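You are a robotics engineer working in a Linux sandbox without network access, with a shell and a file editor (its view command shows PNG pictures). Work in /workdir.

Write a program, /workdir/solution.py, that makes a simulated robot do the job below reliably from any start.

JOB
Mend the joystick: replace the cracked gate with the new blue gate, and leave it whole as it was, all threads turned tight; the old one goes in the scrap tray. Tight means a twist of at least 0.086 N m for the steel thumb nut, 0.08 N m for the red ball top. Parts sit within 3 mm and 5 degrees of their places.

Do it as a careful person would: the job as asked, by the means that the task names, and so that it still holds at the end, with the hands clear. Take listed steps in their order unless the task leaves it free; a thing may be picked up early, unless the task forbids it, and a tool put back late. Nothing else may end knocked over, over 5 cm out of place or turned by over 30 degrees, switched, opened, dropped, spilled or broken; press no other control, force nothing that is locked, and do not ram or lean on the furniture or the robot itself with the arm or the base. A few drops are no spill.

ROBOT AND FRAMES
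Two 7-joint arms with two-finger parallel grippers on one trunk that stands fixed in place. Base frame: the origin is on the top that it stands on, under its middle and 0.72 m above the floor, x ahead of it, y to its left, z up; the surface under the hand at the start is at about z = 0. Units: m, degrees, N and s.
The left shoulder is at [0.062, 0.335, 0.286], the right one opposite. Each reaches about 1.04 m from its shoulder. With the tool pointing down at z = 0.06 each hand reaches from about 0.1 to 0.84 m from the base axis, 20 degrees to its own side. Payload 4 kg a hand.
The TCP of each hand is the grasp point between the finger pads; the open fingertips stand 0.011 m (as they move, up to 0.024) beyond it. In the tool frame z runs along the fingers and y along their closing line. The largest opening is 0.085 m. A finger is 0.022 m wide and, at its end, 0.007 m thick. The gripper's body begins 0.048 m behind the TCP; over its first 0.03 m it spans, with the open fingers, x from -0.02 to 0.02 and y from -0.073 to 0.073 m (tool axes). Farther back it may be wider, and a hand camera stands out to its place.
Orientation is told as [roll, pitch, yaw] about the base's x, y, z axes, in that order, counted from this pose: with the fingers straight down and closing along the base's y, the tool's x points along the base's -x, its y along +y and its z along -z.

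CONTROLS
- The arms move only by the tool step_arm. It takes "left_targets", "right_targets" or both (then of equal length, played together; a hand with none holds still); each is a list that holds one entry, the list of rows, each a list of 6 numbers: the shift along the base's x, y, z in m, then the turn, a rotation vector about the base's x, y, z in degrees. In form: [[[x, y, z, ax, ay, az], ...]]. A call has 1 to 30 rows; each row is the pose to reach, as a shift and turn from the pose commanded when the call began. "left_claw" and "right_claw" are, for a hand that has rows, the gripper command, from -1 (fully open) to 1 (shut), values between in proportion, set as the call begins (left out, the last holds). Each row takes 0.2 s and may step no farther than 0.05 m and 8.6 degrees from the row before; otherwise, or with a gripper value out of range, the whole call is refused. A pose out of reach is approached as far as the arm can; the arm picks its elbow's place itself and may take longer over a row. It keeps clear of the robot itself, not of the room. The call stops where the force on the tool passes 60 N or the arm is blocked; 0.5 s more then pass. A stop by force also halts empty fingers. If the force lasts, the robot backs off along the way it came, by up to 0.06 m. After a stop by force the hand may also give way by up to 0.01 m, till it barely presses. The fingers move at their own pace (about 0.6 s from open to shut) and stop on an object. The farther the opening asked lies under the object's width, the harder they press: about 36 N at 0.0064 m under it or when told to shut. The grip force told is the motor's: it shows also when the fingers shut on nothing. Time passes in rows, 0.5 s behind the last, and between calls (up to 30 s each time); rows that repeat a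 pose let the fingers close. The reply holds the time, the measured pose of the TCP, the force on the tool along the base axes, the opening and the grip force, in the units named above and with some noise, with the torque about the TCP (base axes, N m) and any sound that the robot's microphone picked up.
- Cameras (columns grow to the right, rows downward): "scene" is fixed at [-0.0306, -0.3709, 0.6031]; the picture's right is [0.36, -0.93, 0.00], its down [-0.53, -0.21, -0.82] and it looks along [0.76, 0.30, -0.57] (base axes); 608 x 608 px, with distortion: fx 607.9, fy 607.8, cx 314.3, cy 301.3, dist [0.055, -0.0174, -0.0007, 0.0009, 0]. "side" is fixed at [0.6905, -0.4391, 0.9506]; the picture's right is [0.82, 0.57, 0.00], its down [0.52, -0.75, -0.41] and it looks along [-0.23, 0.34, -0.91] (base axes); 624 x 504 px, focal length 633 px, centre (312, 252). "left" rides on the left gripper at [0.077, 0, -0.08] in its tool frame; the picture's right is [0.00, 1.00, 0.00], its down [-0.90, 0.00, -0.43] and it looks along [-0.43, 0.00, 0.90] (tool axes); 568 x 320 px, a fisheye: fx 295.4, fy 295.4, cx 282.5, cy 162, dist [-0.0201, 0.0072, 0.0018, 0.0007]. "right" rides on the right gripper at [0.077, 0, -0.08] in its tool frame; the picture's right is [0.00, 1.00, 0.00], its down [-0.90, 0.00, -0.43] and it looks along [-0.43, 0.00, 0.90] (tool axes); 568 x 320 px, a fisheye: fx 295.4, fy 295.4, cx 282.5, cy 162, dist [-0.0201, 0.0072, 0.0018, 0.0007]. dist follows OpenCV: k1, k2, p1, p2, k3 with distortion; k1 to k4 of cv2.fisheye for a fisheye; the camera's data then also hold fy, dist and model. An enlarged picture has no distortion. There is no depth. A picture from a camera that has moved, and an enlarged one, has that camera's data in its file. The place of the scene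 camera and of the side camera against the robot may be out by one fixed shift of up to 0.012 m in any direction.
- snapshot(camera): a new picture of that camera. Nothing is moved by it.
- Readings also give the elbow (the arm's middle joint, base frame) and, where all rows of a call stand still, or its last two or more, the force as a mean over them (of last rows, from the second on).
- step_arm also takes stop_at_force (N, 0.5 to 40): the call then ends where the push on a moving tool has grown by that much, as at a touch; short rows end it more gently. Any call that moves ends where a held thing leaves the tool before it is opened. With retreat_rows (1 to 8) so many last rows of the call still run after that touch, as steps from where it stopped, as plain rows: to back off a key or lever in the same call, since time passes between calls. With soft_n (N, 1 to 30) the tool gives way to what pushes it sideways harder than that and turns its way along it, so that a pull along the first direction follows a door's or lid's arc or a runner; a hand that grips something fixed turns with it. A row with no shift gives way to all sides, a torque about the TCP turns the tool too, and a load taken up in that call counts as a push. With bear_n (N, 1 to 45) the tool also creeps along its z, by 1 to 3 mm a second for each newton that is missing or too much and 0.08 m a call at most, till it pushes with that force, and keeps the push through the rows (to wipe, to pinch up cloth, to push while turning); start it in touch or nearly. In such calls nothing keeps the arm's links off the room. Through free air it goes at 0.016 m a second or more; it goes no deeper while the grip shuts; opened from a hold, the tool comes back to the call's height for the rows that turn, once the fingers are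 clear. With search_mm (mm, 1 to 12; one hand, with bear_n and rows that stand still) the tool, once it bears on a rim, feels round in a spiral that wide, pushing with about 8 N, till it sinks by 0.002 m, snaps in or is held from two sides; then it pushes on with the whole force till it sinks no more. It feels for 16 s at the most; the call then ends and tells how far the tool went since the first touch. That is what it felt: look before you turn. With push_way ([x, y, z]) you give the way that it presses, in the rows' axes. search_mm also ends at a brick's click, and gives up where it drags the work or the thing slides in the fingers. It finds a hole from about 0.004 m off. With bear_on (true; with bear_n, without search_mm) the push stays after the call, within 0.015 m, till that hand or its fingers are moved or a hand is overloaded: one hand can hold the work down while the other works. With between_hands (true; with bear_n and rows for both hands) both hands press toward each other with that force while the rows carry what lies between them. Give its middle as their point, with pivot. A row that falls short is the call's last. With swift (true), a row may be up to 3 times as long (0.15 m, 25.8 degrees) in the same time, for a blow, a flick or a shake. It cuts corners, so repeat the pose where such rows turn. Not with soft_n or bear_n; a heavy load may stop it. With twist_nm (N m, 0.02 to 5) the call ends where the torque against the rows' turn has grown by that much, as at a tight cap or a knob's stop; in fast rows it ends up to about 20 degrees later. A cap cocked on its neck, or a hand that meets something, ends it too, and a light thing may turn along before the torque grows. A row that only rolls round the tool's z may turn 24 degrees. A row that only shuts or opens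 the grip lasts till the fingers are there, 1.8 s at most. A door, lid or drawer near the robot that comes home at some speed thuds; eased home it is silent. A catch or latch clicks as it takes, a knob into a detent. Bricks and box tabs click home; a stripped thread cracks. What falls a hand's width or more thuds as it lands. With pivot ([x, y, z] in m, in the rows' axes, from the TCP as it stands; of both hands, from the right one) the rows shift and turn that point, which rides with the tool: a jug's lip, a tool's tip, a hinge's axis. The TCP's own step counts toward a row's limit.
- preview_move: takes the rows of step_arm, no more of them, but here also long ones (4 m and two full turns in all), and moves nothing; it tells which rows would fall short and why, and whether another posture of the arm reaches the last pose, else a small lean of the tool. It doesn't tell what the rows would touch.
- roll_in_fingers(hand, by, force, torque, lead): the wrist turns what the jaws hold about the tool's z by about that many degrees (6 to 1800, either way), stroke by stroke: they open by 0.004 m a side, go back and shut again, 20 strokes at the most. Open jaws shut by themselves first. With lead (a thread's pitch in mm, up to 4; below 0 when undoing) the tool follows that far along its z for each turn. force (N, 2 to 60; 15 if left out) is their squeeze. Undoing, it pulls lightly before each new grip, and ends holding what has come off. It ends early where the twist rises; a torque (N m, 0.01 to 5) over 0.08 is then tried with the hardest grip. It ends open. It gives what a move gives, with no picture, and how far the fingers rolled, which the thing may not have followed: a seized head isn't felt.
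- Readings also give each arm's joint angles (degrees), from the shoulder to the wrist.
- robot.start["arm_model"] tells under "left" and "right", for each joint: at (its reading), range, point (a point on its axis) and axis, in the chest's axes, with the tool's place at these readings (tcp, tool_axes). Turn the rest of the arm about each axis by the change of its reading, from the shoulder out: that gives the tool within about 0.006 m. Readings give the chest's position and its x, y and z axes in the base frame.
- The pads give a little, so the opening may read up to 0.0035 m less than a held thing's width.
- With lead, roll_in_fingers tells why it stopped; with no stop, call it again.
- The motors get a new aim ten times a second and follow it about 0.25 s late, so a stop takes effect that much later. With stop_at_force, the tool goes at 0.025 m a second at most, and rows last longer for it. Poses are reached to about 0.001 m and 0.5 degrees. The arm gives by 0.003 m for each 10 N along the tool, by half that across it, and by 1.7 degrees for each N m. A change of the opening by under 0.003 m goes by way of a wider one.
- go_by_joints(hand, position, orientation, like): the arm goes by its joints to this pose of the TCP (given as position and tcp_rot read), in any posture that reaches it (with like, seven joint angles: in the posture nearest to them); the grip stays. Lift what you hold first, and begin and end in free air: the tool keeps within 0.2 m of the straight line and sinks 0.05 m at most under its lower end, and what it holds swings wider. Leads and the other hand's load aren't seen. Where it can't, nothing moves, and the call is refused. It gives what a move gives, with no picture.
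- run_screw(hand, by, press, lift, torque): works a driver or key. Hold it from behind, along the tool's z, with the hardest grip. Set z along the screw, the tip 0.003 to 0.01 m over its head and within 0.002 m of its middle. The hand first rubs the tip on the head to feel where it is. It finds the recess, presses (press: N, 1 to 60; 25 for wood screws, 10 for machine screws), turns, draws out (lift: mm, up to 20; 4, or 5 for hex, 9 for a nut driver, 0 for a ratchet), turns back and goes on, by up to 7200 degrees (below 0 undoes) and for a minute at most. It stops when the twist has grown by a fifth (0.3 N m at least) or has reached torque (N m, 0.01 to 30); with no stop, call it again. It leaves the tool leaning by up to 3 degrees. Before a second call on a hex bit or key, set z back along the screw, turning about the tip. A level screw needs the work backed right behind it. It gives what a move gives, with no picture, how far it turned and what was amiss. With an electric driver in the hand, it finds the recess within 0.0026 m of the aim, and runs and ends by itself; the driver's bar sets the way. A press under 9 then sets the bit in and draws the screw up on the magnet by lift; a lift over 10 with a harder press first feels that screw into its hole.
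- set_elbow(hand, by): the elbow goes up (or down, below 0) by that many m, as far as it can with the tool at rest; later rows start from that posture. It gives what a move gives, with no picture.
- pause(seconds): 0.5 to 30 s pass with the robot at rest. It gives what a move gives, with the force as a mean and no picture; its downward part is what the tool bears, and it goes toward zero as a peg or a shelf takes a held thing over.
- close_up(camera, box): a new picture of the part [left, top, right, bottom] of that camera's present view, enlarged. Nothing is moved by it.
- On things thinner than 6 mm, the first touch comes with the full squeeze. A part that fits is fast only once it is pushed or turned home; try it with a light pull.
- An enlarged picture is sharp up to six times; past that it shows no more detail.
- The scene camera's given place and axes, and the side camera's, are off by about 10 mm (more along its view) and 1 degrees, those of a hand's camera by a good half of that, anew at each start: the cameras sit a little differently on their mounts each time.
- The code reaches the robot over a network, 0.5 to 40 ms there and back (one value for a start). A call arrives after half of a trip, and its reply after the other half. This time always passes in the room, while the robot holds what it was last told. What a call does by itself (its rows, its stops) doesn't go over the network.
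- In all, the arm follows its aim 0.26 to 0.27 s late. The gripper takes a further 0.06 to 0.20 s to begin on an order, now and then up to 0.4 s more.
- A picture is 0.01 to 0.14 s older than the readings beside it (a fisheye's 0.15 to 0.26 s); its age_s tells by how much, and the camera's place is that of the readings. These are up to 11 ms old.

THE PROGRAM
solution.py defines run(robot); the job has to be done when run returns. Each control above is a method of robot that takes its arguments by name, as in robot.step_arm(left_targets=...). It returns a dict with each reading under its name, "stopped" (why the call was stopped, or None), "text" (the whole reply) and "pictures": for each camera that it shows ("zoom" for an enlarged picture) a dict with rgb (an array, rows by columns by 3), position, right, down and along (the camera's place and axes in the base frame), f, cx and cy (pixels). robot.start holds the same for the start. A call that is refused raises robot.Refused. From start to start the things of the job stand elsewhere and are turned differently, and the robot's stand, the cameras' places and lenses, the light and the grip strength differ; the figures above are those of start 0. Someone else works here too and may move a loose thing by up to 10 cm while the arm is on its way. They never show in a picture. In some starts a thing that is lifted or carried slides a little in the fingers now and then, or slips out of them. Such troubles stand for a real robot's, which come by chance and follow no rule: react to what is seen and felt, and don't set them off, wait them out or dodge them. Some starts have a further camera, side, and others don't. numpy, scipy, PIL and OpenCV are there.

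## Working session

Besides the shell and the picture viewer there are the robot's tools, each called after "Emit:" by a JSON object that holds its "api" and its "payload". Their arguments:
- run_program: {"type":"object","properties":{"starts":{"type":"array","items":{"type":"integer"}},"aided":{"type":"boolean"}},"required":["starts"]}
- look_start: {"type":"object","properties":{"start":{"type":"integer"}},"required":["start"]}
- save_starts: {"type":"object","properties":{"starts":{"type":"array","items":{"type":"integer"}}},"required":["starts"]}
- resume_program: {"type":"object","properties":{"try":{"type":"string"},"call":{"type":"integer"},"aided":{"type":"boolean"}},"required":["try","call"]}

Start 0 reads:
t: 0.0
left_position: [0.4533, 0.0776, 0.3294]
left_tcp_rot: [0.0, 0.0, 0.0]
left_force: [0.8, -0.3, -0.5]
left_ft_torque: [0.01, -0.01, -0.02]
left_opening: 0.0853
left_finger_force: 0.0
left_joint angles: [20.5, 22.9, -18.9, 74.8, 7.3, 83.5, 141.2]
left_elbow: [0.2141, 0.2801, 0.6742]
right_position: [0.455, -0.2973, 0.3492]
right_tcp_rot: [0.0, 0.0, 0.0]
right_force: [0.4, -0.4, 0.2]
right_ft_torque: [0.02, -0.01, 0.05]
right_opening: 0.0853
right_finger_force: 0.0
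right_joint angles: [-44.4, 30.6, -81.6, 84.1, 30.3, 90.8, 144.6]
right_elbow: [0.203, -0.4814, 0.6519]
chest position: [-0.0001, 0.0, 0.2859]
chest axes: [[1.0, -0.0002, 0.0], [0.0002, 1.0, 0.0], [0.0, 0.0, 1.0]]
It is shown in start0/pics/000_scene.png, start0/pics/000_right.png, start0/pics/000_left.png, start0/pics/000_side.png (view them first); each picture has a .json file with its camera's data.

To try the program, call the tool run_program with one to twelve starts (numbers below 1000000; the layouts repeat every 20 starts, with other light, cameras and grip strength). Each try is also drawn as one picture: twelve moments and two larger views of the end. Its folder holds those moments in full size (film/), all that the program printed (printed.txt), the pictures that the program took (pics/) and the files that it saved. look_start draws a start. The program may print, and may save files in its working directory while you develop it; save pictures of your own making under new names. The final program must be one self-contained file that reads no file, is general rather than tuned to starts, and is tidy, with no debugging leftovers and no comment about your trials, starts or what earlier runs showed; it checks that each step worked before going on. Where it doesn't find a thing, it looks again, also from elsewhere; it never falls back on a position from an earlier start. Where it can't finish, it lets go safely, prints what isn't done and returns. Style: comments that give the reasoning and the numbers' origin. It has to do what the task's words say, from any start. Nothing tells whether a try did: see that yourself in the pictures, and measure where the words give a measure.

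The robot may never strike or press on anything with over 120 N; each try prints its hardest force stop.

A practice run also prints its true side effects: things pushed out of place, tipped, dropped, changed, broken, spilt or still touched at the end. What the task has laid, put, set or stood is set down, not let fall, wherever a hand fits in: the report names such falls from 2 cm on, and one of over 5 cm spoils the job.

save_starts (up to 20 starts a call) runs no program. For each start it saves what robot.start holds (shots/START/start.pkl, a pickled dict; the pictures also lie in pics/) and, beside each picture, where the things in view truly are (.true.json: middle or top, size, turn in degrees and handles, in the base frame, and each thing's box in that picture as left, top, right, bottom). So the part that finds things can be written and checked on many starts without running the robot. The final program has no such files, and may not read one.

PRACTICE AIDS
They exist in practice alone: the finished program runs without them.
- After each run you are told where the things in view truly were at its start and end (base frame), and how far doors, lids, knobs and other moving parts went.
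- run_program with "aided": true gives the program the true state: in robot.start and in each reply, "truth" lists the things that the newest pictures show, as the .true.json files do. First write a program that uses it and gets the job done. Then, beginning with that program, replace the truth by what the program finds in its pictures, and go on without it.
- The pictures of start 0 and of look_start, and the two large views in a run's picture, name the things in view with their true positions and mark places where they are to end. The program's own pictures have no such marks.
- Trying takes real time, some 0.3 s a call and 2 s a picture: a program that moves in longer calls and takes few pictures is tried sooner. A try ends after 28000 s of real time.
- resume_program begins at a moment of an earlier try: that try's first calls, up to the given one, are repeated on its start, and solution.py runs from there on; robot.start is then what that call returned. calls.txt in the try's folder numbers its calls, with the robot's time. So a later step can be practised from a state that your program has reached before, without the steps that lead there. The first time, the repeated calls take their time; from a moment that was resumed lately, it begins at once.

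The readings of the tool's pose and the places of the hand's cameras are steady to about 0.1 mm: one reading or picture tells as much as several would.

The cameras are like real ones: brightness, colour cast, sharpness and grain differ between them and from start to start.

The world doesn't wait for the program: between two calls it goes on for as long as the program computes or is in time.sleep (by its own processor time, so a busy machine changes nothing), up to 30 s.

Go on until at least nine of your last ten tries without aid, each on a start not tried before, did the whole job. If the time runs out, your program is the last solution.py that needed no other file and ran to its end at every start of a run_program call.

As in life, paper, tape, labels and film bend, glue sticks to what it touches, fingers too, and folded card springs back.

```bash
cd /workdir; ls -laR . | head -50; cat start0/pics/*.json; nproc; free -g; python3 -c "import cv2, scipy, numpy; print(cv2.__version__, scipy.__version__, numpy.__version__)"
```

```text
.:
total 16
drwxr-xr-x  4 agent agent 4096 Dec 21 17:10 .
drwxr-xr-x 22 root  root  4096 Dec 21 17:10 ..
drwxr-xr-x  2 agent agent 4096 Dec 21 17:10 pics
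drwxr-xr-x  3 agent agent 4096 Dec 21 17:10 start0

./pics:
total 8
drwxr-xr-x 2 agent agent 4096 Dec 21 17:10 .
drwxr-xr-x 4 agent agent 4096 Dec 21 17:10 ..

./start0:
total 12
drwxr-xr-x 3 agent agent 4096 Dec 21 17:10 .
drwxr-xr-x 4 agent agent 4096 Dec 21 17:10 ..
drwxr-xr-x 2 agent agent 4096 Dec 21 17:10 pics

./start0/pics:
total 1504
drwxr-xr-x 2 agent agent   4096 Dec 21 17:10 .
drwxr-xr-x 3 agent agent   4096 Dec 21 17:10 ..
-rw-r--r-- 1 agent agent    264 Jan  1  1970 000_left.json
-rw-r--r-- 1 agent agent 274214 Jan  1  1970 000_left.png
-rw-r--r-- 1 agent agent    270 Jan  1  1970 000_right.json
-rw-r--r-- 1 agent agent 257539 Jan  1  1970 000_right.png
-rw-r--r-- 1 agent agent    278 Jan  1  1970 000_scene.json
-rw-r--r-- 1 agent agent 516912 Jan  1  1970 000_scene.png
-rw-r--r-- 1 agent agent    195 Jan  1  1970 000_side.json
-rw-r--r-- 1 agent agent 462367 Jan  1  1970 000_side.png
{"position": [0.3762, 0.0773, 0.4091], "right": [-0.0003, 1.0, 0.0007], "down": [0.9029, 0.0, 0.43], "along": [0.43, 0.0008, -0.9029], "f": 295.4, "cx": 282.5, "cy": 162.0, "fy": 295.4, "dist": [-0.0201, 0.0072, 0.0018, 0.0007], "model": "fisheye", "age_s": 0.197}{"position": [0.378, -0.2975, 0.4293], "right": [0.0001, 1.0, 0.0009], "down": [0.9026, -0.0004, 0.4305], "along": [0.4305, 0.0007, -0.9026], "f": 295.4, "cx": 282.5, "cy": 162.0, "fy": 295.4, "dist": [-0.0201, 0.0072, 0.0018, 0.0007], "model": "fisheye", "age_s": 0.19}{"position": [-0.0306, -0.3709, 0.6031], "right": [0.3627, -0.9319, 0.0], "down": [-0.5339, -0.2078, -0.8196], "along": [0.7638, 0.2973, -0.5729], "f": 607.9, "cx": 314.3, "cy": 301.3, "fy": 607.8, "dist": [0.055, -0.0174, -0.0007, 0.0009, 0], "model": "radial", "age_s": 0.083}{"position": [0.6905, -0.4391, 0.9506], "right": [0.8234, 0.5674, 0.0], "down":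 [0.5175, -0.751, -0.41], "along": [-0.2326, 0.3376, -0.9121], "f": 633.2, "cx": 312.0, "cy": 252.0, "age_s": 0.096}2
               total        used        free      shared  buff/cache   available
Mem:               3           0           3           0           0           3
Swap:              0           0           0
4.12.0 1.16.1 2.3.5
```

View /workdir/start0/pics/000_scene.png

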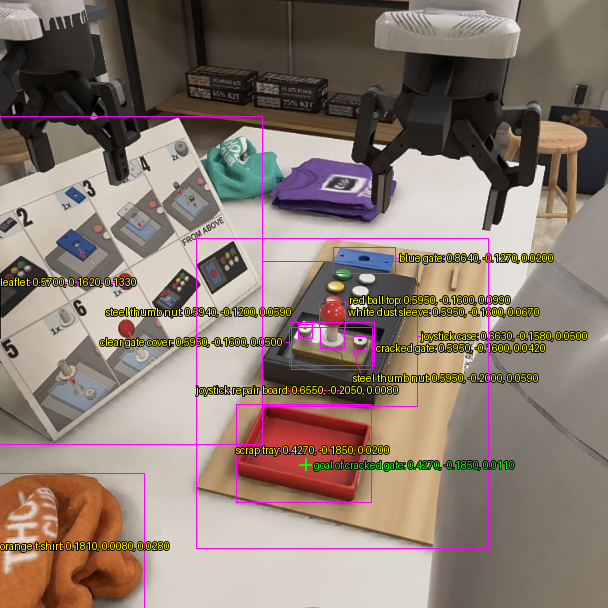

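View /workdir/start0/pics/000_side.png

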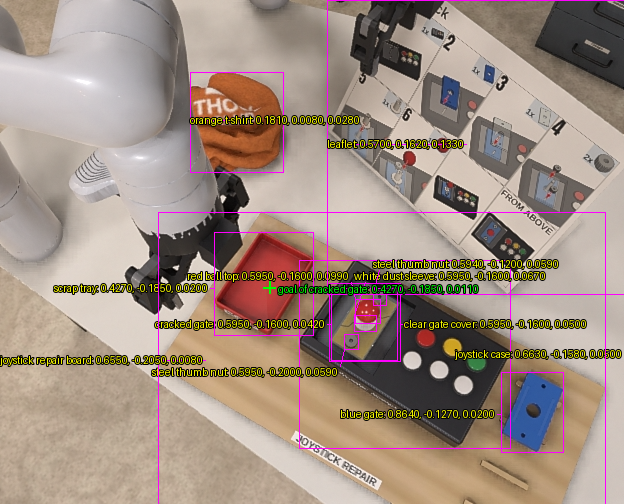

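View /workdir/start0/pics/000_right.png

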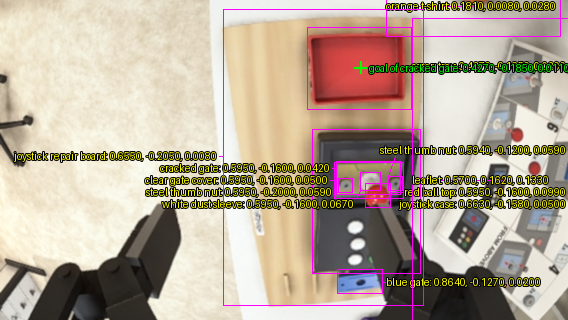

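View /workdir/start0/pics/000_left.png

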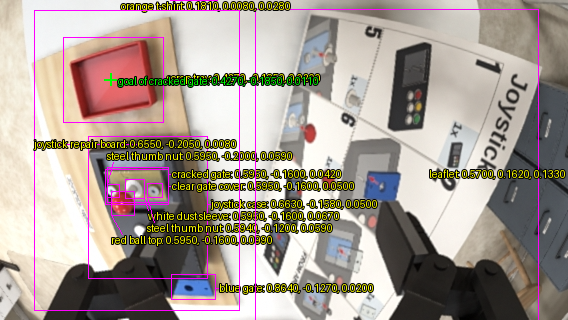

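Emit:
{"api": "save_starts", "payload": {"starts": [0,1,2,3,4,5,6,7,8,9,10,11,12,13,14,15,16,17,18,19]}}

```text
shots/0: start.pkl, pics/000_scene.true.json, pics/000_right.true.json, pics/000_left.true.json, pics/000_side.true.json
shots/1: start.pkl, pics/000_scene.true.json, pics/000_right.true.json, pics/000_left.true.json, pics/000_side.true.json
shots/2: start.pkl, pics/000_scene.true.json, pics/000_right.true.json, pics/000_left.true.json, pics/000_side.true.json
shots/3: start.pkl, pics/000_scene.true.json, pics/000_right.true.json, pics/000_left.true.json, pics/000_side.true.json
shots/4: start.pkl, pics/000_scene.true.json, pics/000_right.true.json, pics/000_left.true.json, pics/000_side.true.json
shots/5: start.pkl, pics/000_scene.true.json, pics/000_right.true.json, pics/000_left.true.json, pics/000_side.true.json
shots/6: start.pkl, pics/000_scene.true.json, pics/000_right.true.json, pics/000_left.true.json, pics/000_side.true.json
shots/7: start.pkl, pics/000_scene.true.json, pics/000_right.true.json, pics/000_left.true.json, pics/000_side.true.json
shots/8: start.pkl, pics/000_scene.true.json, pics/000_right.true.json, pics/000_left.true.json, pics/000_side.true.json
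shots/9: start.pkl, pics/000_scene.true.json, pics/000_right.true.json, pics/000_left.true.json, pics/000_side.true.json
shots/10: start.pkl, pics/000_scene.true.json, pics/000_right.true.json, pics/000_left.true.json, pics/000_side.true.json
shots/11: start.pkl, pics/000_scene.true.json, pics/000_right.true.json, pics/000_left.true.json, pics/000_side.true.json
shots/12: start.pkl, pics/000_scene.true.json, pics/000_right.true.json, pics/000_left.true.json, pics/000_side.true.json
shots/13: start.pkl, pics/000_scene.true.json, pics/000_right.true.json, pics/000_left.true.json, pics/000_side.true.json
shots/14: start.pkl, pics/000_scene.true.json, pics/000_right.true.json, pics/000_left.true.json, pics/000_side.true.json
shots/15: start.pkl, pics/000_scene.true.json, pics/000_right.true.json, pics/000_left.true.json, pics/000_side.true.json
shots/16: start.pkl, pics/000_scene.true.json, pics/000_right.true.json, pics/000_left.true.json, pics/000_side.true.json
shots/17: start.pkl, pics/000_scene.true.json, pics/000_right.true.json, pics/000_left.true.json, pics/000_side.true.json
shots/18: start.pkl, pics/000_scene.true.json, pics/000_right.true.json, pics/000_left.true.json, pics/000_side.true.json
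shots/19: start.pkl, pics/000_scene.true.json, pics/000_right.true.json, pics/000_left.true.json, pics/000_side.true.json
```

```bash
cd /workdir; ls shots/0 shots/0/pics; cat shots/0/pics/000_scene.true.json; python3 -c "
import pickle
s=pickle.load(open('shots/0/start.pkl','rb'))
for k,v in s.items():
    if k=='pictures':
        for c,p in v.items(): print(c,{a:(b if a!='rgb' else b.shape) for a,b in p.items()})
    else: print(k,repr(v))
"
```

```text
shots/0:
pics
start.pkl

shots/0/pics:
000_left.json
000_left.png
000_left.true.json
000_right.json
000_right.png
000_right.true.json
000_scene.json
000_scene.png
000_scene.true.json
000_side.json
000_side.png
000_side.true.json
{"time_s": 0.0, "things": [{"name": "joystick case", "centre": [0.663, -0.158, 0.05], "size": [0.27, 0.16, 0.085], "yaw": 1.0, "tilt": 0, "foot_top_z": [0.007, 0.092], "box": [262, 261, 417, 406]}, {"name": "blue gate", "centre": [0.864, -0.127, 0.02], "size": [0.054, 0.1, 0.01], "yaw": 5.0, "tilt": 0, "foot_top_z": [0.015, 0.025], "box": [333, 247, 395, 273]}, {"name": "clear gate cover", "centre": [0.595, -0.16, 0.05], "size": [0.058, 0.106, 0.006], "yaw": 1.0, "tilt": 0, "foot_top_z": [0.047, 0.053], "box": [289, 322, 374, 365]}, {"name": "white dust sleeve", "centre": [0.595, -0.16, 0.067], "size": [0.032, 0.032, 0.028], "yaw": 1.0, "tilt": 0, "foot_top_z": [0.053, 0.081], "box": [320, 327, 344, 348]}, {"name": "steel thumb nut", "centre": [0.595, -0.2, 0.059], "size": [0.02, 0.019, 0.012], "yaw": 1.0, "tilt": 0, "foot_top_z": [0.053, 0.065], "box": [353, 336, 367, 350]}, {"name": "steel thumb nut", "centre": [0.594, -0.12, 0.059], "size": [0.02, 0.019, 0.012], "yaw": 1.0, "tilt": 0, "foot_top_z": [0.053, 0.065], "box": [298, 324, 312, 338]}, {"name": "red ball top", "centre": [0.595, -0.16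, 0.099], "size": [0.035, 0.035, 0.032], "yaw": 1.0, "tilt": 0, "foot_top_z": [0.083, 0.115], "box": [319, 301, 345, 327]}, {"name": "cracked gate", "centre": [0.595, -0.16, 0.042], "size": [0.054, 0.1, 0.01], "yaw": 1.0, "tilt": 0, "foot_top_z": [0.037, 0.047], "box": [291, 327, 372, 369]}, {"name": "scrap", "top": [0.427, -0.185, 0.011], "size": [0.092, 0.132], "yaw": 5.0}, {"name": "leaflet", "centre": [0.57, 0.162, 0.133], "size": [0.42, 0.193, 0.265], "yaw": -13.0, "tilt": 0, "foot_top_z": [0.0, 0.265], "box": [-1, 116, 262, 444]}, {"name": "scrap tray", "centre": [0.427, -0.185, 0.02], "size": [0.1, 0.14, 0.025], "yaw": 5.0, "tilt": 0, "foot_top_z": [0.007, 0.032], "box": [236, 404, 371, 502]}, {"name": "orange t-shirt", "centre": [0.181, 0.008, 0.028], "corners": [[0.304, 0.022, 0.016], [0.225, 0.115, 0.019], [0.077, 0.007, 0.023], [0.152, -0.109, 0.012]], "top_z": 0.094, "box": [-3, 473, 144, 619]}, {"name": "joystick repair board", "centre": [0.655, -0.205, 0.008], "size": [0.6, 0.3, 0.015], "yaw": 5.0, "tilt": 0, "foot_top_z": [0.0, 0.015], "box": [196, 238, 488, 548]}]}stopped None
text 't: 0.0\nleft_position: [0.4533, 0.0776, 0.3294]\nleft_tcp_rot: [0.0, 0.0, 0.0]\nleft_force: [0.8, -0.3, -0.5]\nleft_ft_torque: [0.01, -0.01, -0.02]\nleft_opening: 0.0853\nleft_finger_force: 0.0\nleft_joint angles: [20.5, 22.9, -18.9, 74.8, 7.3, 83.5, 141.2]\nleft_elbow: [0.2141, 0.2801, 0.6742]\nright_position: [0.455, -0.2973, 0.3492]\nright_tcp_rot: [0.0, 0.0, 0.0]\nright_force: [0.4, -0.4, 0.2]\nright_ft_torque: [0.02, -0.01, 0.05]\nright_opening: 0.0853\nright_finger_force: 0.0\nright_joint angles: [-44.4, 30.6, -81.6, 84.1, 30.3, 90.8, 144.6]\nright_elbow: [0.203, -0.4814, 0.6519]\nchest position: [-0.0001, 0.0, 0.2859]\nchest axes: [[1.0, -0.0002, 0.0], [0.0002, 1.0, 0.0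], [0.0, 0.0, 1.0]]'
t 0.0
left_position [0.4533, 0.0776, 0.3294]
left_tcp_rot [0.0, 0.0, 0.0]
left_force [0.8, -0.3, -0.5]
left_ft_torque [0.01, -0.01, -0.02]
left_opening 0.0853
left_finger_force 0.0
left_joint angles [20.5, 22.9, -18.9, 74.8, 7.3, 83.5, 141.2]
left_elbow [0.2141, 0.2801, 0.6742]
right_position [0.455, -0.2973, 0.3492]
right_tcp_rot [0.0, 0.0, 0.0]
right_force [0.4, -0.4, 0.2]
right_ft_torque [0.02, -0.01, 0.05]
right_opening 0.0853
right_finger_force 0.0
right_joint angles [-44.4, 30.6, -81.6, 84.1, 30.3, 90.8, 144.6]
right_elbow [0.203, -0.4814, 0.6519]
chest position [-0.0001, 0.0, 0.2859]
chest axes [[1.0, -0.0002, 0.0], [0.0002, 1.0, 0.0], [0.0, 0.0, 1.0]]
scene {'position': array([-0.0306, -0.3709,  0.6031]), 'right': array([ 0.3627, -0.9319,  0.    ]), 'down': array([-0.5339, -0.2078, -0.8196]), 'along': array([ 0.7638,  0.2973, -0.5729]), 'f': 607.9, 'cx': 314.3, 'cy': 301.3, 'fy': 607.8, 'dist': array([ 0.055 , -0.0174, -0.0007,  0.0009,  0.    ]), 'model': 'radial', 'age_s': 0.083, 'rgb': (608, 608, 3)}
right {'position': array([ 0.378 , -0.2975,  0.4293]), 'right': array([1.e-04, 1.e+00, 9.e-04]), 'down': array([ 9.026e-01, -4.000e-04,  4.305e-01]), 'along': array([ 4.305e-01,  7.000e-04, -9.026e-01]), 'f': 295.4, 'cx': 282.5, 'cy': 162.0, 'fy': 295.4, 'dist': array([-0.0201,  0.0072,  0.0018,  0.0007]), 'model': 'fisheye', 'age_s': 0.19, 'rgb': (320, 568, 3)}
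left {'position': array([0.3762, 0.0773, 0.4091]), 'right': array([-3.e-04,  1.e+00,  7.e-04]), 'down': array([0.9029, 0.    , 0.43  ]), 'along': array([ 4.300e-01,  8.000e-04, -9.029e-01]), 'f': 295.4, 'cx': 282.5, 'cy': 162.0, 'fy': 295.4, 'dist': array([-0.0201,  0.0072,  0.0018,  0.0007]), 'model': 'fisheye', 'age_s': 0.197, 'rgb': (320, 568, 3)}
side {'position': array([ 0.6905, -0.4391,  0.9506]), 'right': array([0.8234, 0.5674, 0.    ]), 'down': array([ 0.5175, -0.751 , -0.41  ]), 'along': array([-0.2326,  0.3376, -0.9121]), 'f': 633.2, 'cx': 312.0, 'cy': 252.0, 'age_s': 0.096, 'rgb': (504, 624, 3)}
arm_model {'left': {'at': [20.45, 22.95, -18.93, 74.77, 7.31, 83.45, 141.2], 'range': [[-175.0, 175.0], [-126.0, 126.0], [-175.0, 175.0], [2.0, 145.0], [-175.0, 175.0], [-117.0, 117.0], [-175.0, 175.0]], 'point': [[0.06, 0.33, -0.1283], [0.0619, 0.335, 0.0], [0.141, 0.3123, 0.1938], [0.2139, 0.2787, 0.3883], [0.3714, 0.1439, 0.3654], [0.4533, 0.0778, 0.3533], [0.4532, 0.0776, 0.1858]], 'axis': [[0.0, 0.0, -1.0], [0.3495, 0.937, 0.0], [0.3653, -0.1363, 0.9209], [0.6104, 0.7819, -0.1265], [0.7741, -0.6228, -0.114], [0.6268, 0.7792, -0.0001], [0.0, -0.0001, -1.0]], 'slides': [False, False, False, False, False, False, False], 'tcp': [0.4532, 0.0776, 0.0438], 'tool_axes': [[-1.0, 0.0003, 0.0], [0.0003, 1.0, -0.0001], [0.0, -0.0001, -1.0]]}, 'right': {'at': [-44.41, 30.64, -81.56, 84.1, 30.3, 90.77, 144.63], 'range': [[-175.0, 175.0], [-126.0, 126.0], [-175.0, 175.0], [2.0, 145.0], [-175.0, 175.0], [-117.0, 117.0], [-175.0, 175.0]], 'point': [[0.06, -0.33, -0.1283], [0.0562, -0.3338, 0.0], [0.1284, -0.4134, 0.181], [0.2018, -0.484, 0.3653], [0.3685, -0.359, 0.3714], [0.4548, -0.2976, 0.3729], [0.4549, -0.2974, 0.2054]], 'axis': [[0.0, 0.0, 1.0], [0.6998, 0.7144, 0.0], [-0.3641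, 0.3567, -0.8604], [-0.5053, 0.7003, 0.5042], [-0.8156, -0.5784, -0.0141], [-0.5784, 0.8157, -0.0003], [-0.0007, -0.0001, 1.0]], 'slides': [False, False, False, False, False, False, False], 'tcp': [0.4549, -0.2974, 0.0634], 'tool_axes': [[-1.0, 0.0004, -0.0007], [0.0004, 1.0, 0.0002], [0.0007, 0.0001, -1.0]]}}
```

```bash
cd /workdir; cat > truth.py <<'E'
import json,glob,pickle
for s in range(20):
    T={}
    for f in glob.glob(f'shots/{s}/pics/*.true.json'):
        for t in json.load(open(f))['things']:
            T[(t['name'],tuple(t.get('centre',t.get('top'))))]=t
    st=pickle.load(open(f'shots/{s}/start.pkl','rb'))
    print('==',s,list(st['pictures']),st['left_position'],st['right_position'],st['left_tcp_rot'],st['right_tcp_rot'],st['chest position'], st['pictures']['scene']['position'])
    for k,t in sorted(T.items()):
        print('   ',k,t.get('size'),t.get('yaw'),t.get('foot_top_z'))
E
python3 truth.py | head -120
```

```text
== 0 ['scene', 'right', 'left', 'side'] [0.4533, 0.0776, 0.3294] [0.455, -0.2973, 0.3492] [0.0, 0.0, 0.0] [0.0, 0.0, 0.0] [-0.0001, 0.0, 0.2859] [-0.0306 -0.3709  0.6031]
    ('blue gate', (0.864, -0.127, 0.02)) [0.054, 0.1, 0.01] 5.0 [0.015, 0.025]
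    ('clear gate cover', (0.595, -0.16, 0.05)) [0.058, 0.106, 0.006] 1.0 [0.047, 0.053]
    ('cracked gate', (0.595, -0.16, 0.042)) [0.054, 0.1, 0.01] 1.0 [0.037, 0.047]
    ('joystick case', (0.663, -0.158, 0.05)) [0.27, 0.16, 0.085] 1.0 [0.007, 0.092]
    ('joystick repair board', (0.655, -0.205, 0.008)) [0.6, 0.3, 0.015] 5.0 [0.0, 0.015]
    ('leaflet', (0.57, 0.162, 0.133)) [0.42, 0.193, 0.265] -13.0 [0.0, 0.265]
    ('orange t-shirt', (0.181, 0.008, 0.028)) None None None
    ('red ball top', (0.595, -0.16, 0.099)) [0.035, 0.035, 0.032] 1.0 [0.083, 0.115]
    ('scrap', (0.427, -0.185, 0.011)) [0.092, 0.132] 5.0 None
    ('scrap tray', (0.427, -0.185, 0.02)) [0.1, 0.14, 0.025] 5.0 [0.007, 0.032]
    ('steel thumb nut', (0.594, -0.12, 0.059)) [0.02, 0.019, 0.012] 1.0 [0.053, 0.065]
    ('steel thumb nut', (0.595, -0.2, 0.059)) [0.02, 0.019, 0.012] 1.0 [0.053, 0.065]
    ('white dust sleeve', (0.595, -0.16, 0.067)) [0.032, 0.032, 0.028] 1.0 [0.053, 0.081]
== 1 ['scene', 'right', 'left', 'side'] [0.4536, 0.0741, 0.3705] [0.4619, -0.3886, 0.3667] [0.0, 0.0, 0.0] [0.0, 0.0, 0.0] [-0.0, 0.0, 0.286] [ 1.1396 -0.4129  0.7157]
    ('blue gate', (0.833, -0.11, 0.02)) [0.054, 0.1, 0.01] 6.0 [0.015, 0.025]
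    ('clear gate cover', (0.577, -0.179, 0.05)) [0.058, 0.106, 0.006] 13.0 [0.047, 0.053]
    ('cracked gate', (0.577, -0.179, 0.042)) [0.054, 0.1, 0.01] 13.0 [0.037, 0.047]
    ('joystick case', (0.643, -0.163, 0.05)) [0.27, 0.16, 0.085] 13.0 [0.007, 0.092]
    ('joystick repair board', (0.625, -0.19, 0.008)) [0.6, 0.3, 0.015] 6.0 [0.0, 0.015]
    ('leaflet', (0.721, 0.129, 0.133)) [0.42, 0.193, 0.265] -3.0 [0.0, 0.265]
    ('orange t-shirt', (0.181, 0.008, 0.028)) None None None
    ('red ball top', (0.577, -0.179, 0.099)) [0.035, 0.035, 0.032] 13.0 [0.083, 0.115]
    ('scrap', (0.397, -0.173, 0.011)) [0.092, 0.132] 6.0 None
    ('scrap tray', (0.397, -0.173, 0.02)) [0.1, 0.14, 0.025] 6.0 [0.007, 0.032]
    ('steel thumb nut', (0.568, -0.14, 0.059)) [0.02, 0.019, 0.012] 13.0 [0.053, 0.065]
    ('steel thumb nut', (0.586, -0.217, 0.059)) [0.02, 0.019, 0.012] 13.0 [0.053, 0.065]
    ('white dust sleeve', (0.577, -0.179, 0.067)) [0.032, 0.032, 0.028] 13.0 [0.053, 0.081]
== 2 ['scene', 'right', 'left', 'side'] [0.5384, 0.0742, 0.3079] [0.4191, -0.3469, 0.3282] [0.0, 0.0, 0.0] [0.0, -0.1, -0.1] [-0.0, -0.0, 0.2857] [ 1.1419 -0.2492  0.8167]
    ('blue gate', (0.911, -0.137, 0.02)) [0.054, 0.1, 0.01] 1.0 [0.015, 0.025]
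    ('clear gate cover', (0.609, -0.191, 0.05)) [0.058, 0.106, 0.006] -2.0 [0.047, 0.053]
    ('cracked gate', (0.609, -0.191, 0.042)) [0.054, 0.1, 0.01] -2.0 [0.037, 0.047]
    ('joystick case', (0.677, -0.193, 0.05)) [0.27, 0.16, 0.085] -2.0 [0.007, 0.092]
    ('joystick repair board', (0.697, -0.2, 0.008)) [0.6, 0.3, 0.015] 1.0 [0.0, 0.015]
    ('leaflet', (0.691, 0.152, 0.133)) [0.42, 0.193, 0.265] 15.0 [0.0, 0.265]
    ('orange t-shirt', (0.231, 0.008, 0.028)) None None None
    ('red ball top', (0.609, -0.191, 0.099)) [0.035, 0.035, 0.032] -2.0 [0.083, 0.115]
    ('scrap', (0.471, -0.164, 0.011)) [0.092, 0.132] 1.0 None
    ('scrap tray', (0.471, -0.164, 0.02)) [0.1, 0.14, 0.025] 1.0 [0.007, 0.032]
    ('steel thumb nut', (0.608, -0.231, 0.059)) [0.02, 0.019, 0.012] -2.0 [0.053, 0.065]
    ('steel thumb nut', (0.611, -0.151, 0.059)) [0.02, 0.019, 0.012] -2.0 [0.053, 0.065]
    ('white dust sleeve', (0.609, -0.191, 0.067)) [0.032, 0.032, 0.028] -2.0 [0.053, 0.081]
== 3 ['scene', 'right', 'left', 'side'] [0.4595, -0.0201, 0.3703] [0.4519, -0.4269, 0.3609] [0.0, 0.0, 0.0] [0.0, -0.1, 0.0] [0.0001, -0.0, 0.2858] [ 1.1537 -0.6194  0.6423]
    ('blue gate', (0.846, -0.145, 0.02)) [0.054, 0.1, 0.01] 0.0 [0.015, 0.025]
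    ('clear gate cover', (0.561, -0.247, 0.05)) [0.058, 0.106, 0.006] 5.0 [0.047, 0.053]
    ('cracked gate', (0.561, -0.247, 0.042)) [0.054, 0.1, 0.01] 5.0 [0.037, 0.047]
    ('joystick case', (0.629, -0.241, 0.05)) [0.27, 0.16, 0.085] 5.0 [0.007, 0.092]
    ('joystick repair board', (0.631, -0.206, 0.008)) [0.6, 0.3, 0.015] 0.0 [0.0, 0.015]
    ('leaflet', (0.525, 0.145, 0.133)) [0.42, 0.193, 0.265] 3.0 [0.0, 0.265]
    ('orange t-shirt', (0.181, 0.008, 0.028)) None None None
    ('red ball top', (0.561, -0.247, 0.099)) [0.035, 0.035, 0.032] 5.0 [0.083, 0.115]
    ('scrap', (0.406, -0.167, 0.011)) [0.092, 0.132] 0.0 None
    ('scrap tray', (0.406, -0.167, 0.02)) [0.1, 0.14, 0.025] 0.0 [0.007, 0.032]
    ('steel thumb nut', (0.557, -0.208, 0.059)) [0.02, 0.019, 0.012] 5.0 [0.053, 0.065]
    ('steel thumb nut', (0.565, -0.287, 0.059)) [0.02, 0.019, 0.012] 5.0 [0.053, 0.065]
    ('white dust sleeve', (0.561, -0.247, 0.067)) [0.032, 0.032, 0.028] 5.0 [0.053, 0.081]
== 4 ['scene', 'right', 'left', 'side'] [0.4564, 0.0575, 0.37] [0.4205, -0.4004, 0.3319] [0.0, 0.0, 0.0] [0.0, 0.0, 0.0] [0.0001, 0.0001, 0.2858] [ 1.5669 -0.363   0.8527]
    ('blue gate', (0.867, -0.145, 0.02)) [0.054, 0.1, 0.01] -1.0 [0.015, 0.025]
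    ('clear gate cover', (0.586, -0.188, 0.05)) [0.058, 0.106, 0.006] -4.0 [0.047, 0.053]
    ('cracked gate', (0.586, -0.188, 0.042)) [0.054, 0.1, 0.01] -4.0 [0.037, 0.047]
    ('joystick case', (0.653, -0.193, 0.05)) [0.27, 0.16, 0.085] -4.0 [0.007, 0.092]
    ('joystick repair board', (0.651, -0.202, 0.008)) [0.6, 0.3, 0.015] -1.0 [0.0, 0.015]
    ('leaflet', (0.687, 0.187, 0.133)) [0.42, 0.193, 0.265] 11.0 [0.0, 0.265]
    ('orange t-shirt', (0.181, 0.008, 0.028)) None None None
    ('red ball top', (0.586, -0.188, 0.099)) [0.035, 0.035, 0.032] -4.0 [0.083, 0.115]
    ('scrap', (0.427, -0.158, 0.011)) [0.092, 0.132] -1.0 None
    ('scrap tray', (0.427, -0.158, 0.02)) [0.1, 0.14, 0.025] -1.0 [0.007, 0.032]
    ('steel thumb nut', (0.583, -0.228, 0.059)) [0.02, 0.019, 0.012] -4.0 [0.053, 0.065]
    ('steel thumb nut', (0.588, -0.149, 0.059)) [0.02, 0.019, 0.012] -4.0 [0.053, 0.065]
    ('white dust sleeve', (0.586, -0.188, 0.067)) [0.032, 0.032, 0.028] -4.0 [0.053, 0.081]
== 5 ['scene', 'right', 'left', 'side'] [0.5409, 0.0563, 0.3128] [0.4893, -0.4707, 0.3356] [0.0, 0.0, 0.0] [-0.1, -0.1, 0.0] [-0.0, -0.0, 0.2858] [ 0.1634 -0.4597  0.7338]
    ('blue gate', (0.873, -0.131, 0.02)) [0.054, 0.1, 0.01] 1.0 [0.015, 0.025]
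    ('clear gate cover', (0.588, -0.154, 0.05)) [0.058, 0.106, 0.006] -2.0 [0.047, 0.053]
    ('cracked gate', (0.588, -0.154, 0.042)) [0.054, 0.1, 0.01] -2.0 [0.037, 0.047]
    ('joystick case', (0.656, -0.156, 0.05)) [0.27, 0.16, 0.085] -2.0 [0.007, 0.092]
    ('joystick repair board', (0.659, -0.196, 0.008)) [0.6, 0.3, 0.015] 1.0 [0.0, 0.015]
    ('leaflet', (0.612, 0.143, 0.133)) [0.42, 0.193, 0.265] 13.0 [0.0, 0.265]
    ('red ball top', (0.588, -0.154, 0.099)) [0.035, 0.035, 0.032] -2.0 [0.083, 0.115]
    ('scrap', (0.433, -0.161, 0.011)) [0.092, 0.132] 1.0 None
    ('scrap tray', (0.433, -0.161, 0.02)) [0.1, 0.14, 0.025] 1.0 [0.007, 0.032]
    ('steel thumb nut', (0.587, -0.194, 0.059)) [0.02, 0.019, 0.012] -2.0 [0.053, 0.065]
    ('steel thumb nut', (0.589, -0.114, 0.059)) [0.02, 0.019, 0.012] -2.0 [0.053, 0.065]
    ('white dust sleeve', (0.588, -0.154, 0.067)) [0.032, 0.032, 0.028] -2.0 [0.053, 0.081]
== 6 ['scene', 'right', 'left', 'side'] [0.4517, 0.086, 0.2703] [0.4351, -0.3256, 0.317] [0.0, 0.0, 0.0] [0.0, 0.0, 0.0] [-0.0001, 0.0001, 0.2859] [ 1.2505 -0.157   0.666 ]
    ('blue gate', (0.882, -0.139, 0.02)) [0.054, 0.1, 0.01] 0.0 [0.015, 0.025]
    ('clear gate cover', (0.586, -0.16, 0.05)) [0.058, 0.106, 0.006] 2.0 [0.047, 0.053]
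    ('cracked gate', (0.586, -0.16, 0.042)) [0.054, 0.1, 0.01] 2.0 [0.037, 0.047]
    ('joystick case', (0.654, -0.157, 0.05)) [0.27, 0.16, 0.085] 2.0 [0.007, 0.092]
    ('joystick repair board', (0.667, -0.201, 0.008)) [0.6, 0.3, 0.015] 0.0 [0.0, 0.015]
    ('leaflet', (0.644, 0.178, 0.133)) [0.42, 0.193, 0.265] 10.0 [0.0, 0.265]
    ('orange t-shirt', (0.231, 0.008, 0.028)) None None None
    ('red ball top', (0.586, -0.16, 0.099)) [0.035, 0.035, 0.032] 2.0 [0.083, 0.115]
    ('scrap', (0.442, -0.162, 0.011)) [0.092, 0.132] 0.0 None
    ('scrap tray', (0.442, -0.162, 0.02)) [0.1, 0.14, 0.025] 0.0 [0.007, 0.032]
    ('steel thumb nut', (0.585, -0.12, 0.059)) [0.02, 0.019, 0.012] 2.0 [0.053, 0.065]
    ('steel thumb nut', (0.588, -0.2, 0.059)) [0.02, 0.019, 0.012] 2.0 [0.053, 0.065]
    ('white dust sleeve', (0.586, -0.16, 0.067)) [0.032, 0.032, 0.028] 2.0 [0.053, 0.081]
== 7 ['scene', 'right', 'left', 'side'] [0.5433, 0.008, 0.3023] [0.2632, -0.7485, 0.2607] [0.0, 0.0, 0.0] [0.0, 0.0, 0.0] [0.0001, -0.0002, 0.2858] [-0.0472 -0.3557  0.9096]
    ('blue gate', (0.837, -0.124, 0.02)) [0.054, 0.1, 0.01] 3.0 [0.015, 0.025]
    ('clear gate cover', (0.572, -0.214, 0.05)) [0.058, 0.106, 0.006] -8.0 [0.047, 0.053]
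    ('cracked gate', (0.572, -0.214, 0.042)) [0.054, 0.1, 0.01] -8.0 [0.037, 0.047]
    ('joystick case', (0.64, -0.224, 0.05)) [0.27, 0.16, 0.085] -8.0 [0.007, 0.092]
    ('joystick repair board', (0.626, -0.195, 0.008)) [0.6, 0.3, 0.015] 3.0 [0.0, 0.015]
    ('leaflet', (0.617, 0.16, 0.133)) [0.42, 0.193, 0.265] -9.0 [0.0, 0.265]
    ('red ball top', (0.572, -0.214, 0.099)) [0.035, 0.035, 0.032] -8.0 [0.083, 0.115]
    ('scrap', (0.399, -0.167, 0.011)) [0.092, 0.132] 3.0 None
    ('scrap tray', (0.399, -0.167, 0.02)) [0.1, 0.14, 0.025] 3.0 [0.007, 0.032]
    ('steel thumb nut', (0.566, -0.254, 0.059)) [0.02, 0.019, 0.012] -8.0 [0.053, 0.065]
    ('steel thumb nut', (0.578, -0.175, 0.059)) [0.02, 0.019, 0.012] -8.0 [0.053, 0.065]
    ('white dust sleeve', (0.572, -0.214, 0.067)) [0.032, 0.032, 0.028] -8.0 [0.053, 0.081]
== 8 ['scene', 'right', 'left', 'side'] [0.5357, 0.0914, 0.2726] [0.4251, -0.3392, 0.3048] [0.0, 0.0, 0.0] [0.0, -0.1, -0.1] [-0.0002, -0.0001, 0.2855] [ 1.2138 -0.3963  0.5623]
    ('blue gate', (0.839, -0.143, 0.02)) [0.054, 0.1, 0.01] -1.0 [0.015, 0.025]
    ('clear gate cover', (0.548, -0.15, 0.05)) [0.058, 0.106, 0.006] 0.0 [0.047, 0.053]
    ('cracked gate', (0.548, -0.15, 0.042)) [0.054, 0.1, 0.01] 0.0 [0.037, 0.047]
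    ('joystick case', (0.616, -0.15, 0.05)) [0.27, 0.16, 0.085] 0.0 [0.007, 0.092]
    ('joystick repair board', (0.623, -0.2, 0.008)) [0.6, 0.3, 0.015] -1.0 [0.0, 0.015]
    ('leaflet', (0.559, 0.147, 0.133)) [0.42, 0.193, 0.265] 10.0 [0.0, 0.265]
    ('orange t-shirt', (0.181, 0.008, 0.028)) None None None
    ('red ball top', (0.548, -0.15, 0.099)) [0.035, 0.035, 0.032] 0.0 [0.083, 0.115]
    ('scrap', (0.399, -0.158, 0.011)) [0.092, 0.132] -1.0 None
```

```bash
cd /workdir; python3 -c "
import pickle,numpy as np,cv2
ims=[]
for s in range(20):
    st=pickle.load(open(f'shots/{s}/start.pkl','rb'))
    im=st['pictures']['scene']['rgb']
    print(s,{k:v['rgb'].shape for k,v in st['pictures'].items()})
    im=cv2.resize(im,(400,400)).copy()
    cv2.putText(im,str(s),(5,25),0,0.9,(255,255,0),2)
    ims.append(im)
M=np.vstack([np.hstack(ims[i*5:i*5+5]) for i in range(4)])
cv2.imwrite('pics/all_scene.png',M[...,::-1])
"
```

```text
0 {'scene': (608, 608, 3), 'right': (320, 568, 3), 'left': (320, 568, 3), 'side': (504, 624, 3)}
1 {'scene': (608, 608, 3), 'right': (320, 568, 3), 'left': (320, 568, 3), 'side': (504, 624, 3)}
2 {'scene': (608, 608, 3), 'right': (320, 568, 3), 'left': (320, 568, 3), 'side': (504, 624, 3)}
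3 {'scene': (608, 608, 3), 'right': (320, 568, 3), 'left': (320, 568, 3), 'side': (504, 624, 3)}
4 {'scene': (608, 608, 3), 'right': (320, 568, 3), 'left': (320, 568, 3), 'side': (504, 624, 3)}
5 {'scene': (608, 608, 3), 'right': (320, 568, 3), 'left': (320, 568, 3), 'side': (504, 624, 3)}
6 {'scene': (608, 608, 3), 'right': (320, 568, 3), 'left': (320, 568, 3), 'side': (504, 624, 3)}
7 {'scene': (608, 608, 3), 'right': (320, 568, 3), 'left': (320, 568, 3), 'side': (504, 624, 3)}
8 {'scene': (608, 608, 3), 'right': (320, 568, 3), 'left': (320, 568, 3), 'side': (504, 624, 3)}
9 {'scene': (608, 608, 3), 'right': (320, 568, 3), 'left': (320, 568, 3), 'side': (504, 624, 3)}
10 {'scene': (608, 608, 3), 'right': (320, 568, 3), 'left': (320, 568, 3), 'side': (504, 624, 3)}
11 {'scene': (608, 608, 3), 'right': (320, 568, 3), 'left': (320, 568, 3), 'side': (504, 624, 3)}
12 {'scene': (608, 608, 3), 'right': (320, 568, 3), 'left': (320, 568, 3), 'side': (504, 624, 3)}
13 {'scene': (608, 608, 3), 'right': (320, 568, 3), 'left': (320, 568, 3), 'side': (504, 624, 3)}
14 {'scene': (608, 608, 3), 'right': (320, 568, 3), 'left': (320, 568, 3), 'side': (504, 624, 3)}
15 {'scene': (608, 608, 3), 'right': (320, 568, 3), 'left': (320, 568, 3), 'side': (504, 624, 3)}
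16 {'scene': (608, 608, 3), 'right': (320, 568, 3), 'left': (320, 568, 3), 'side': (504, 624, 3)}
17 {'scene': (608, 608, 3), 'right': (320, 568, 3), 'left': (320, 568, 3), 'side': (504, 624, 3)}
18 {'scene': (608, 608, 3), 'right': (320, 568, 3), 'left': (320, 568, 3), 'side': (504, 624, 3)}
19 {'scene': (608, 608, 3), 'right': (320, 568, 3), 'left': (320, 568, 3), 'side': (504, 624, 3)}
```

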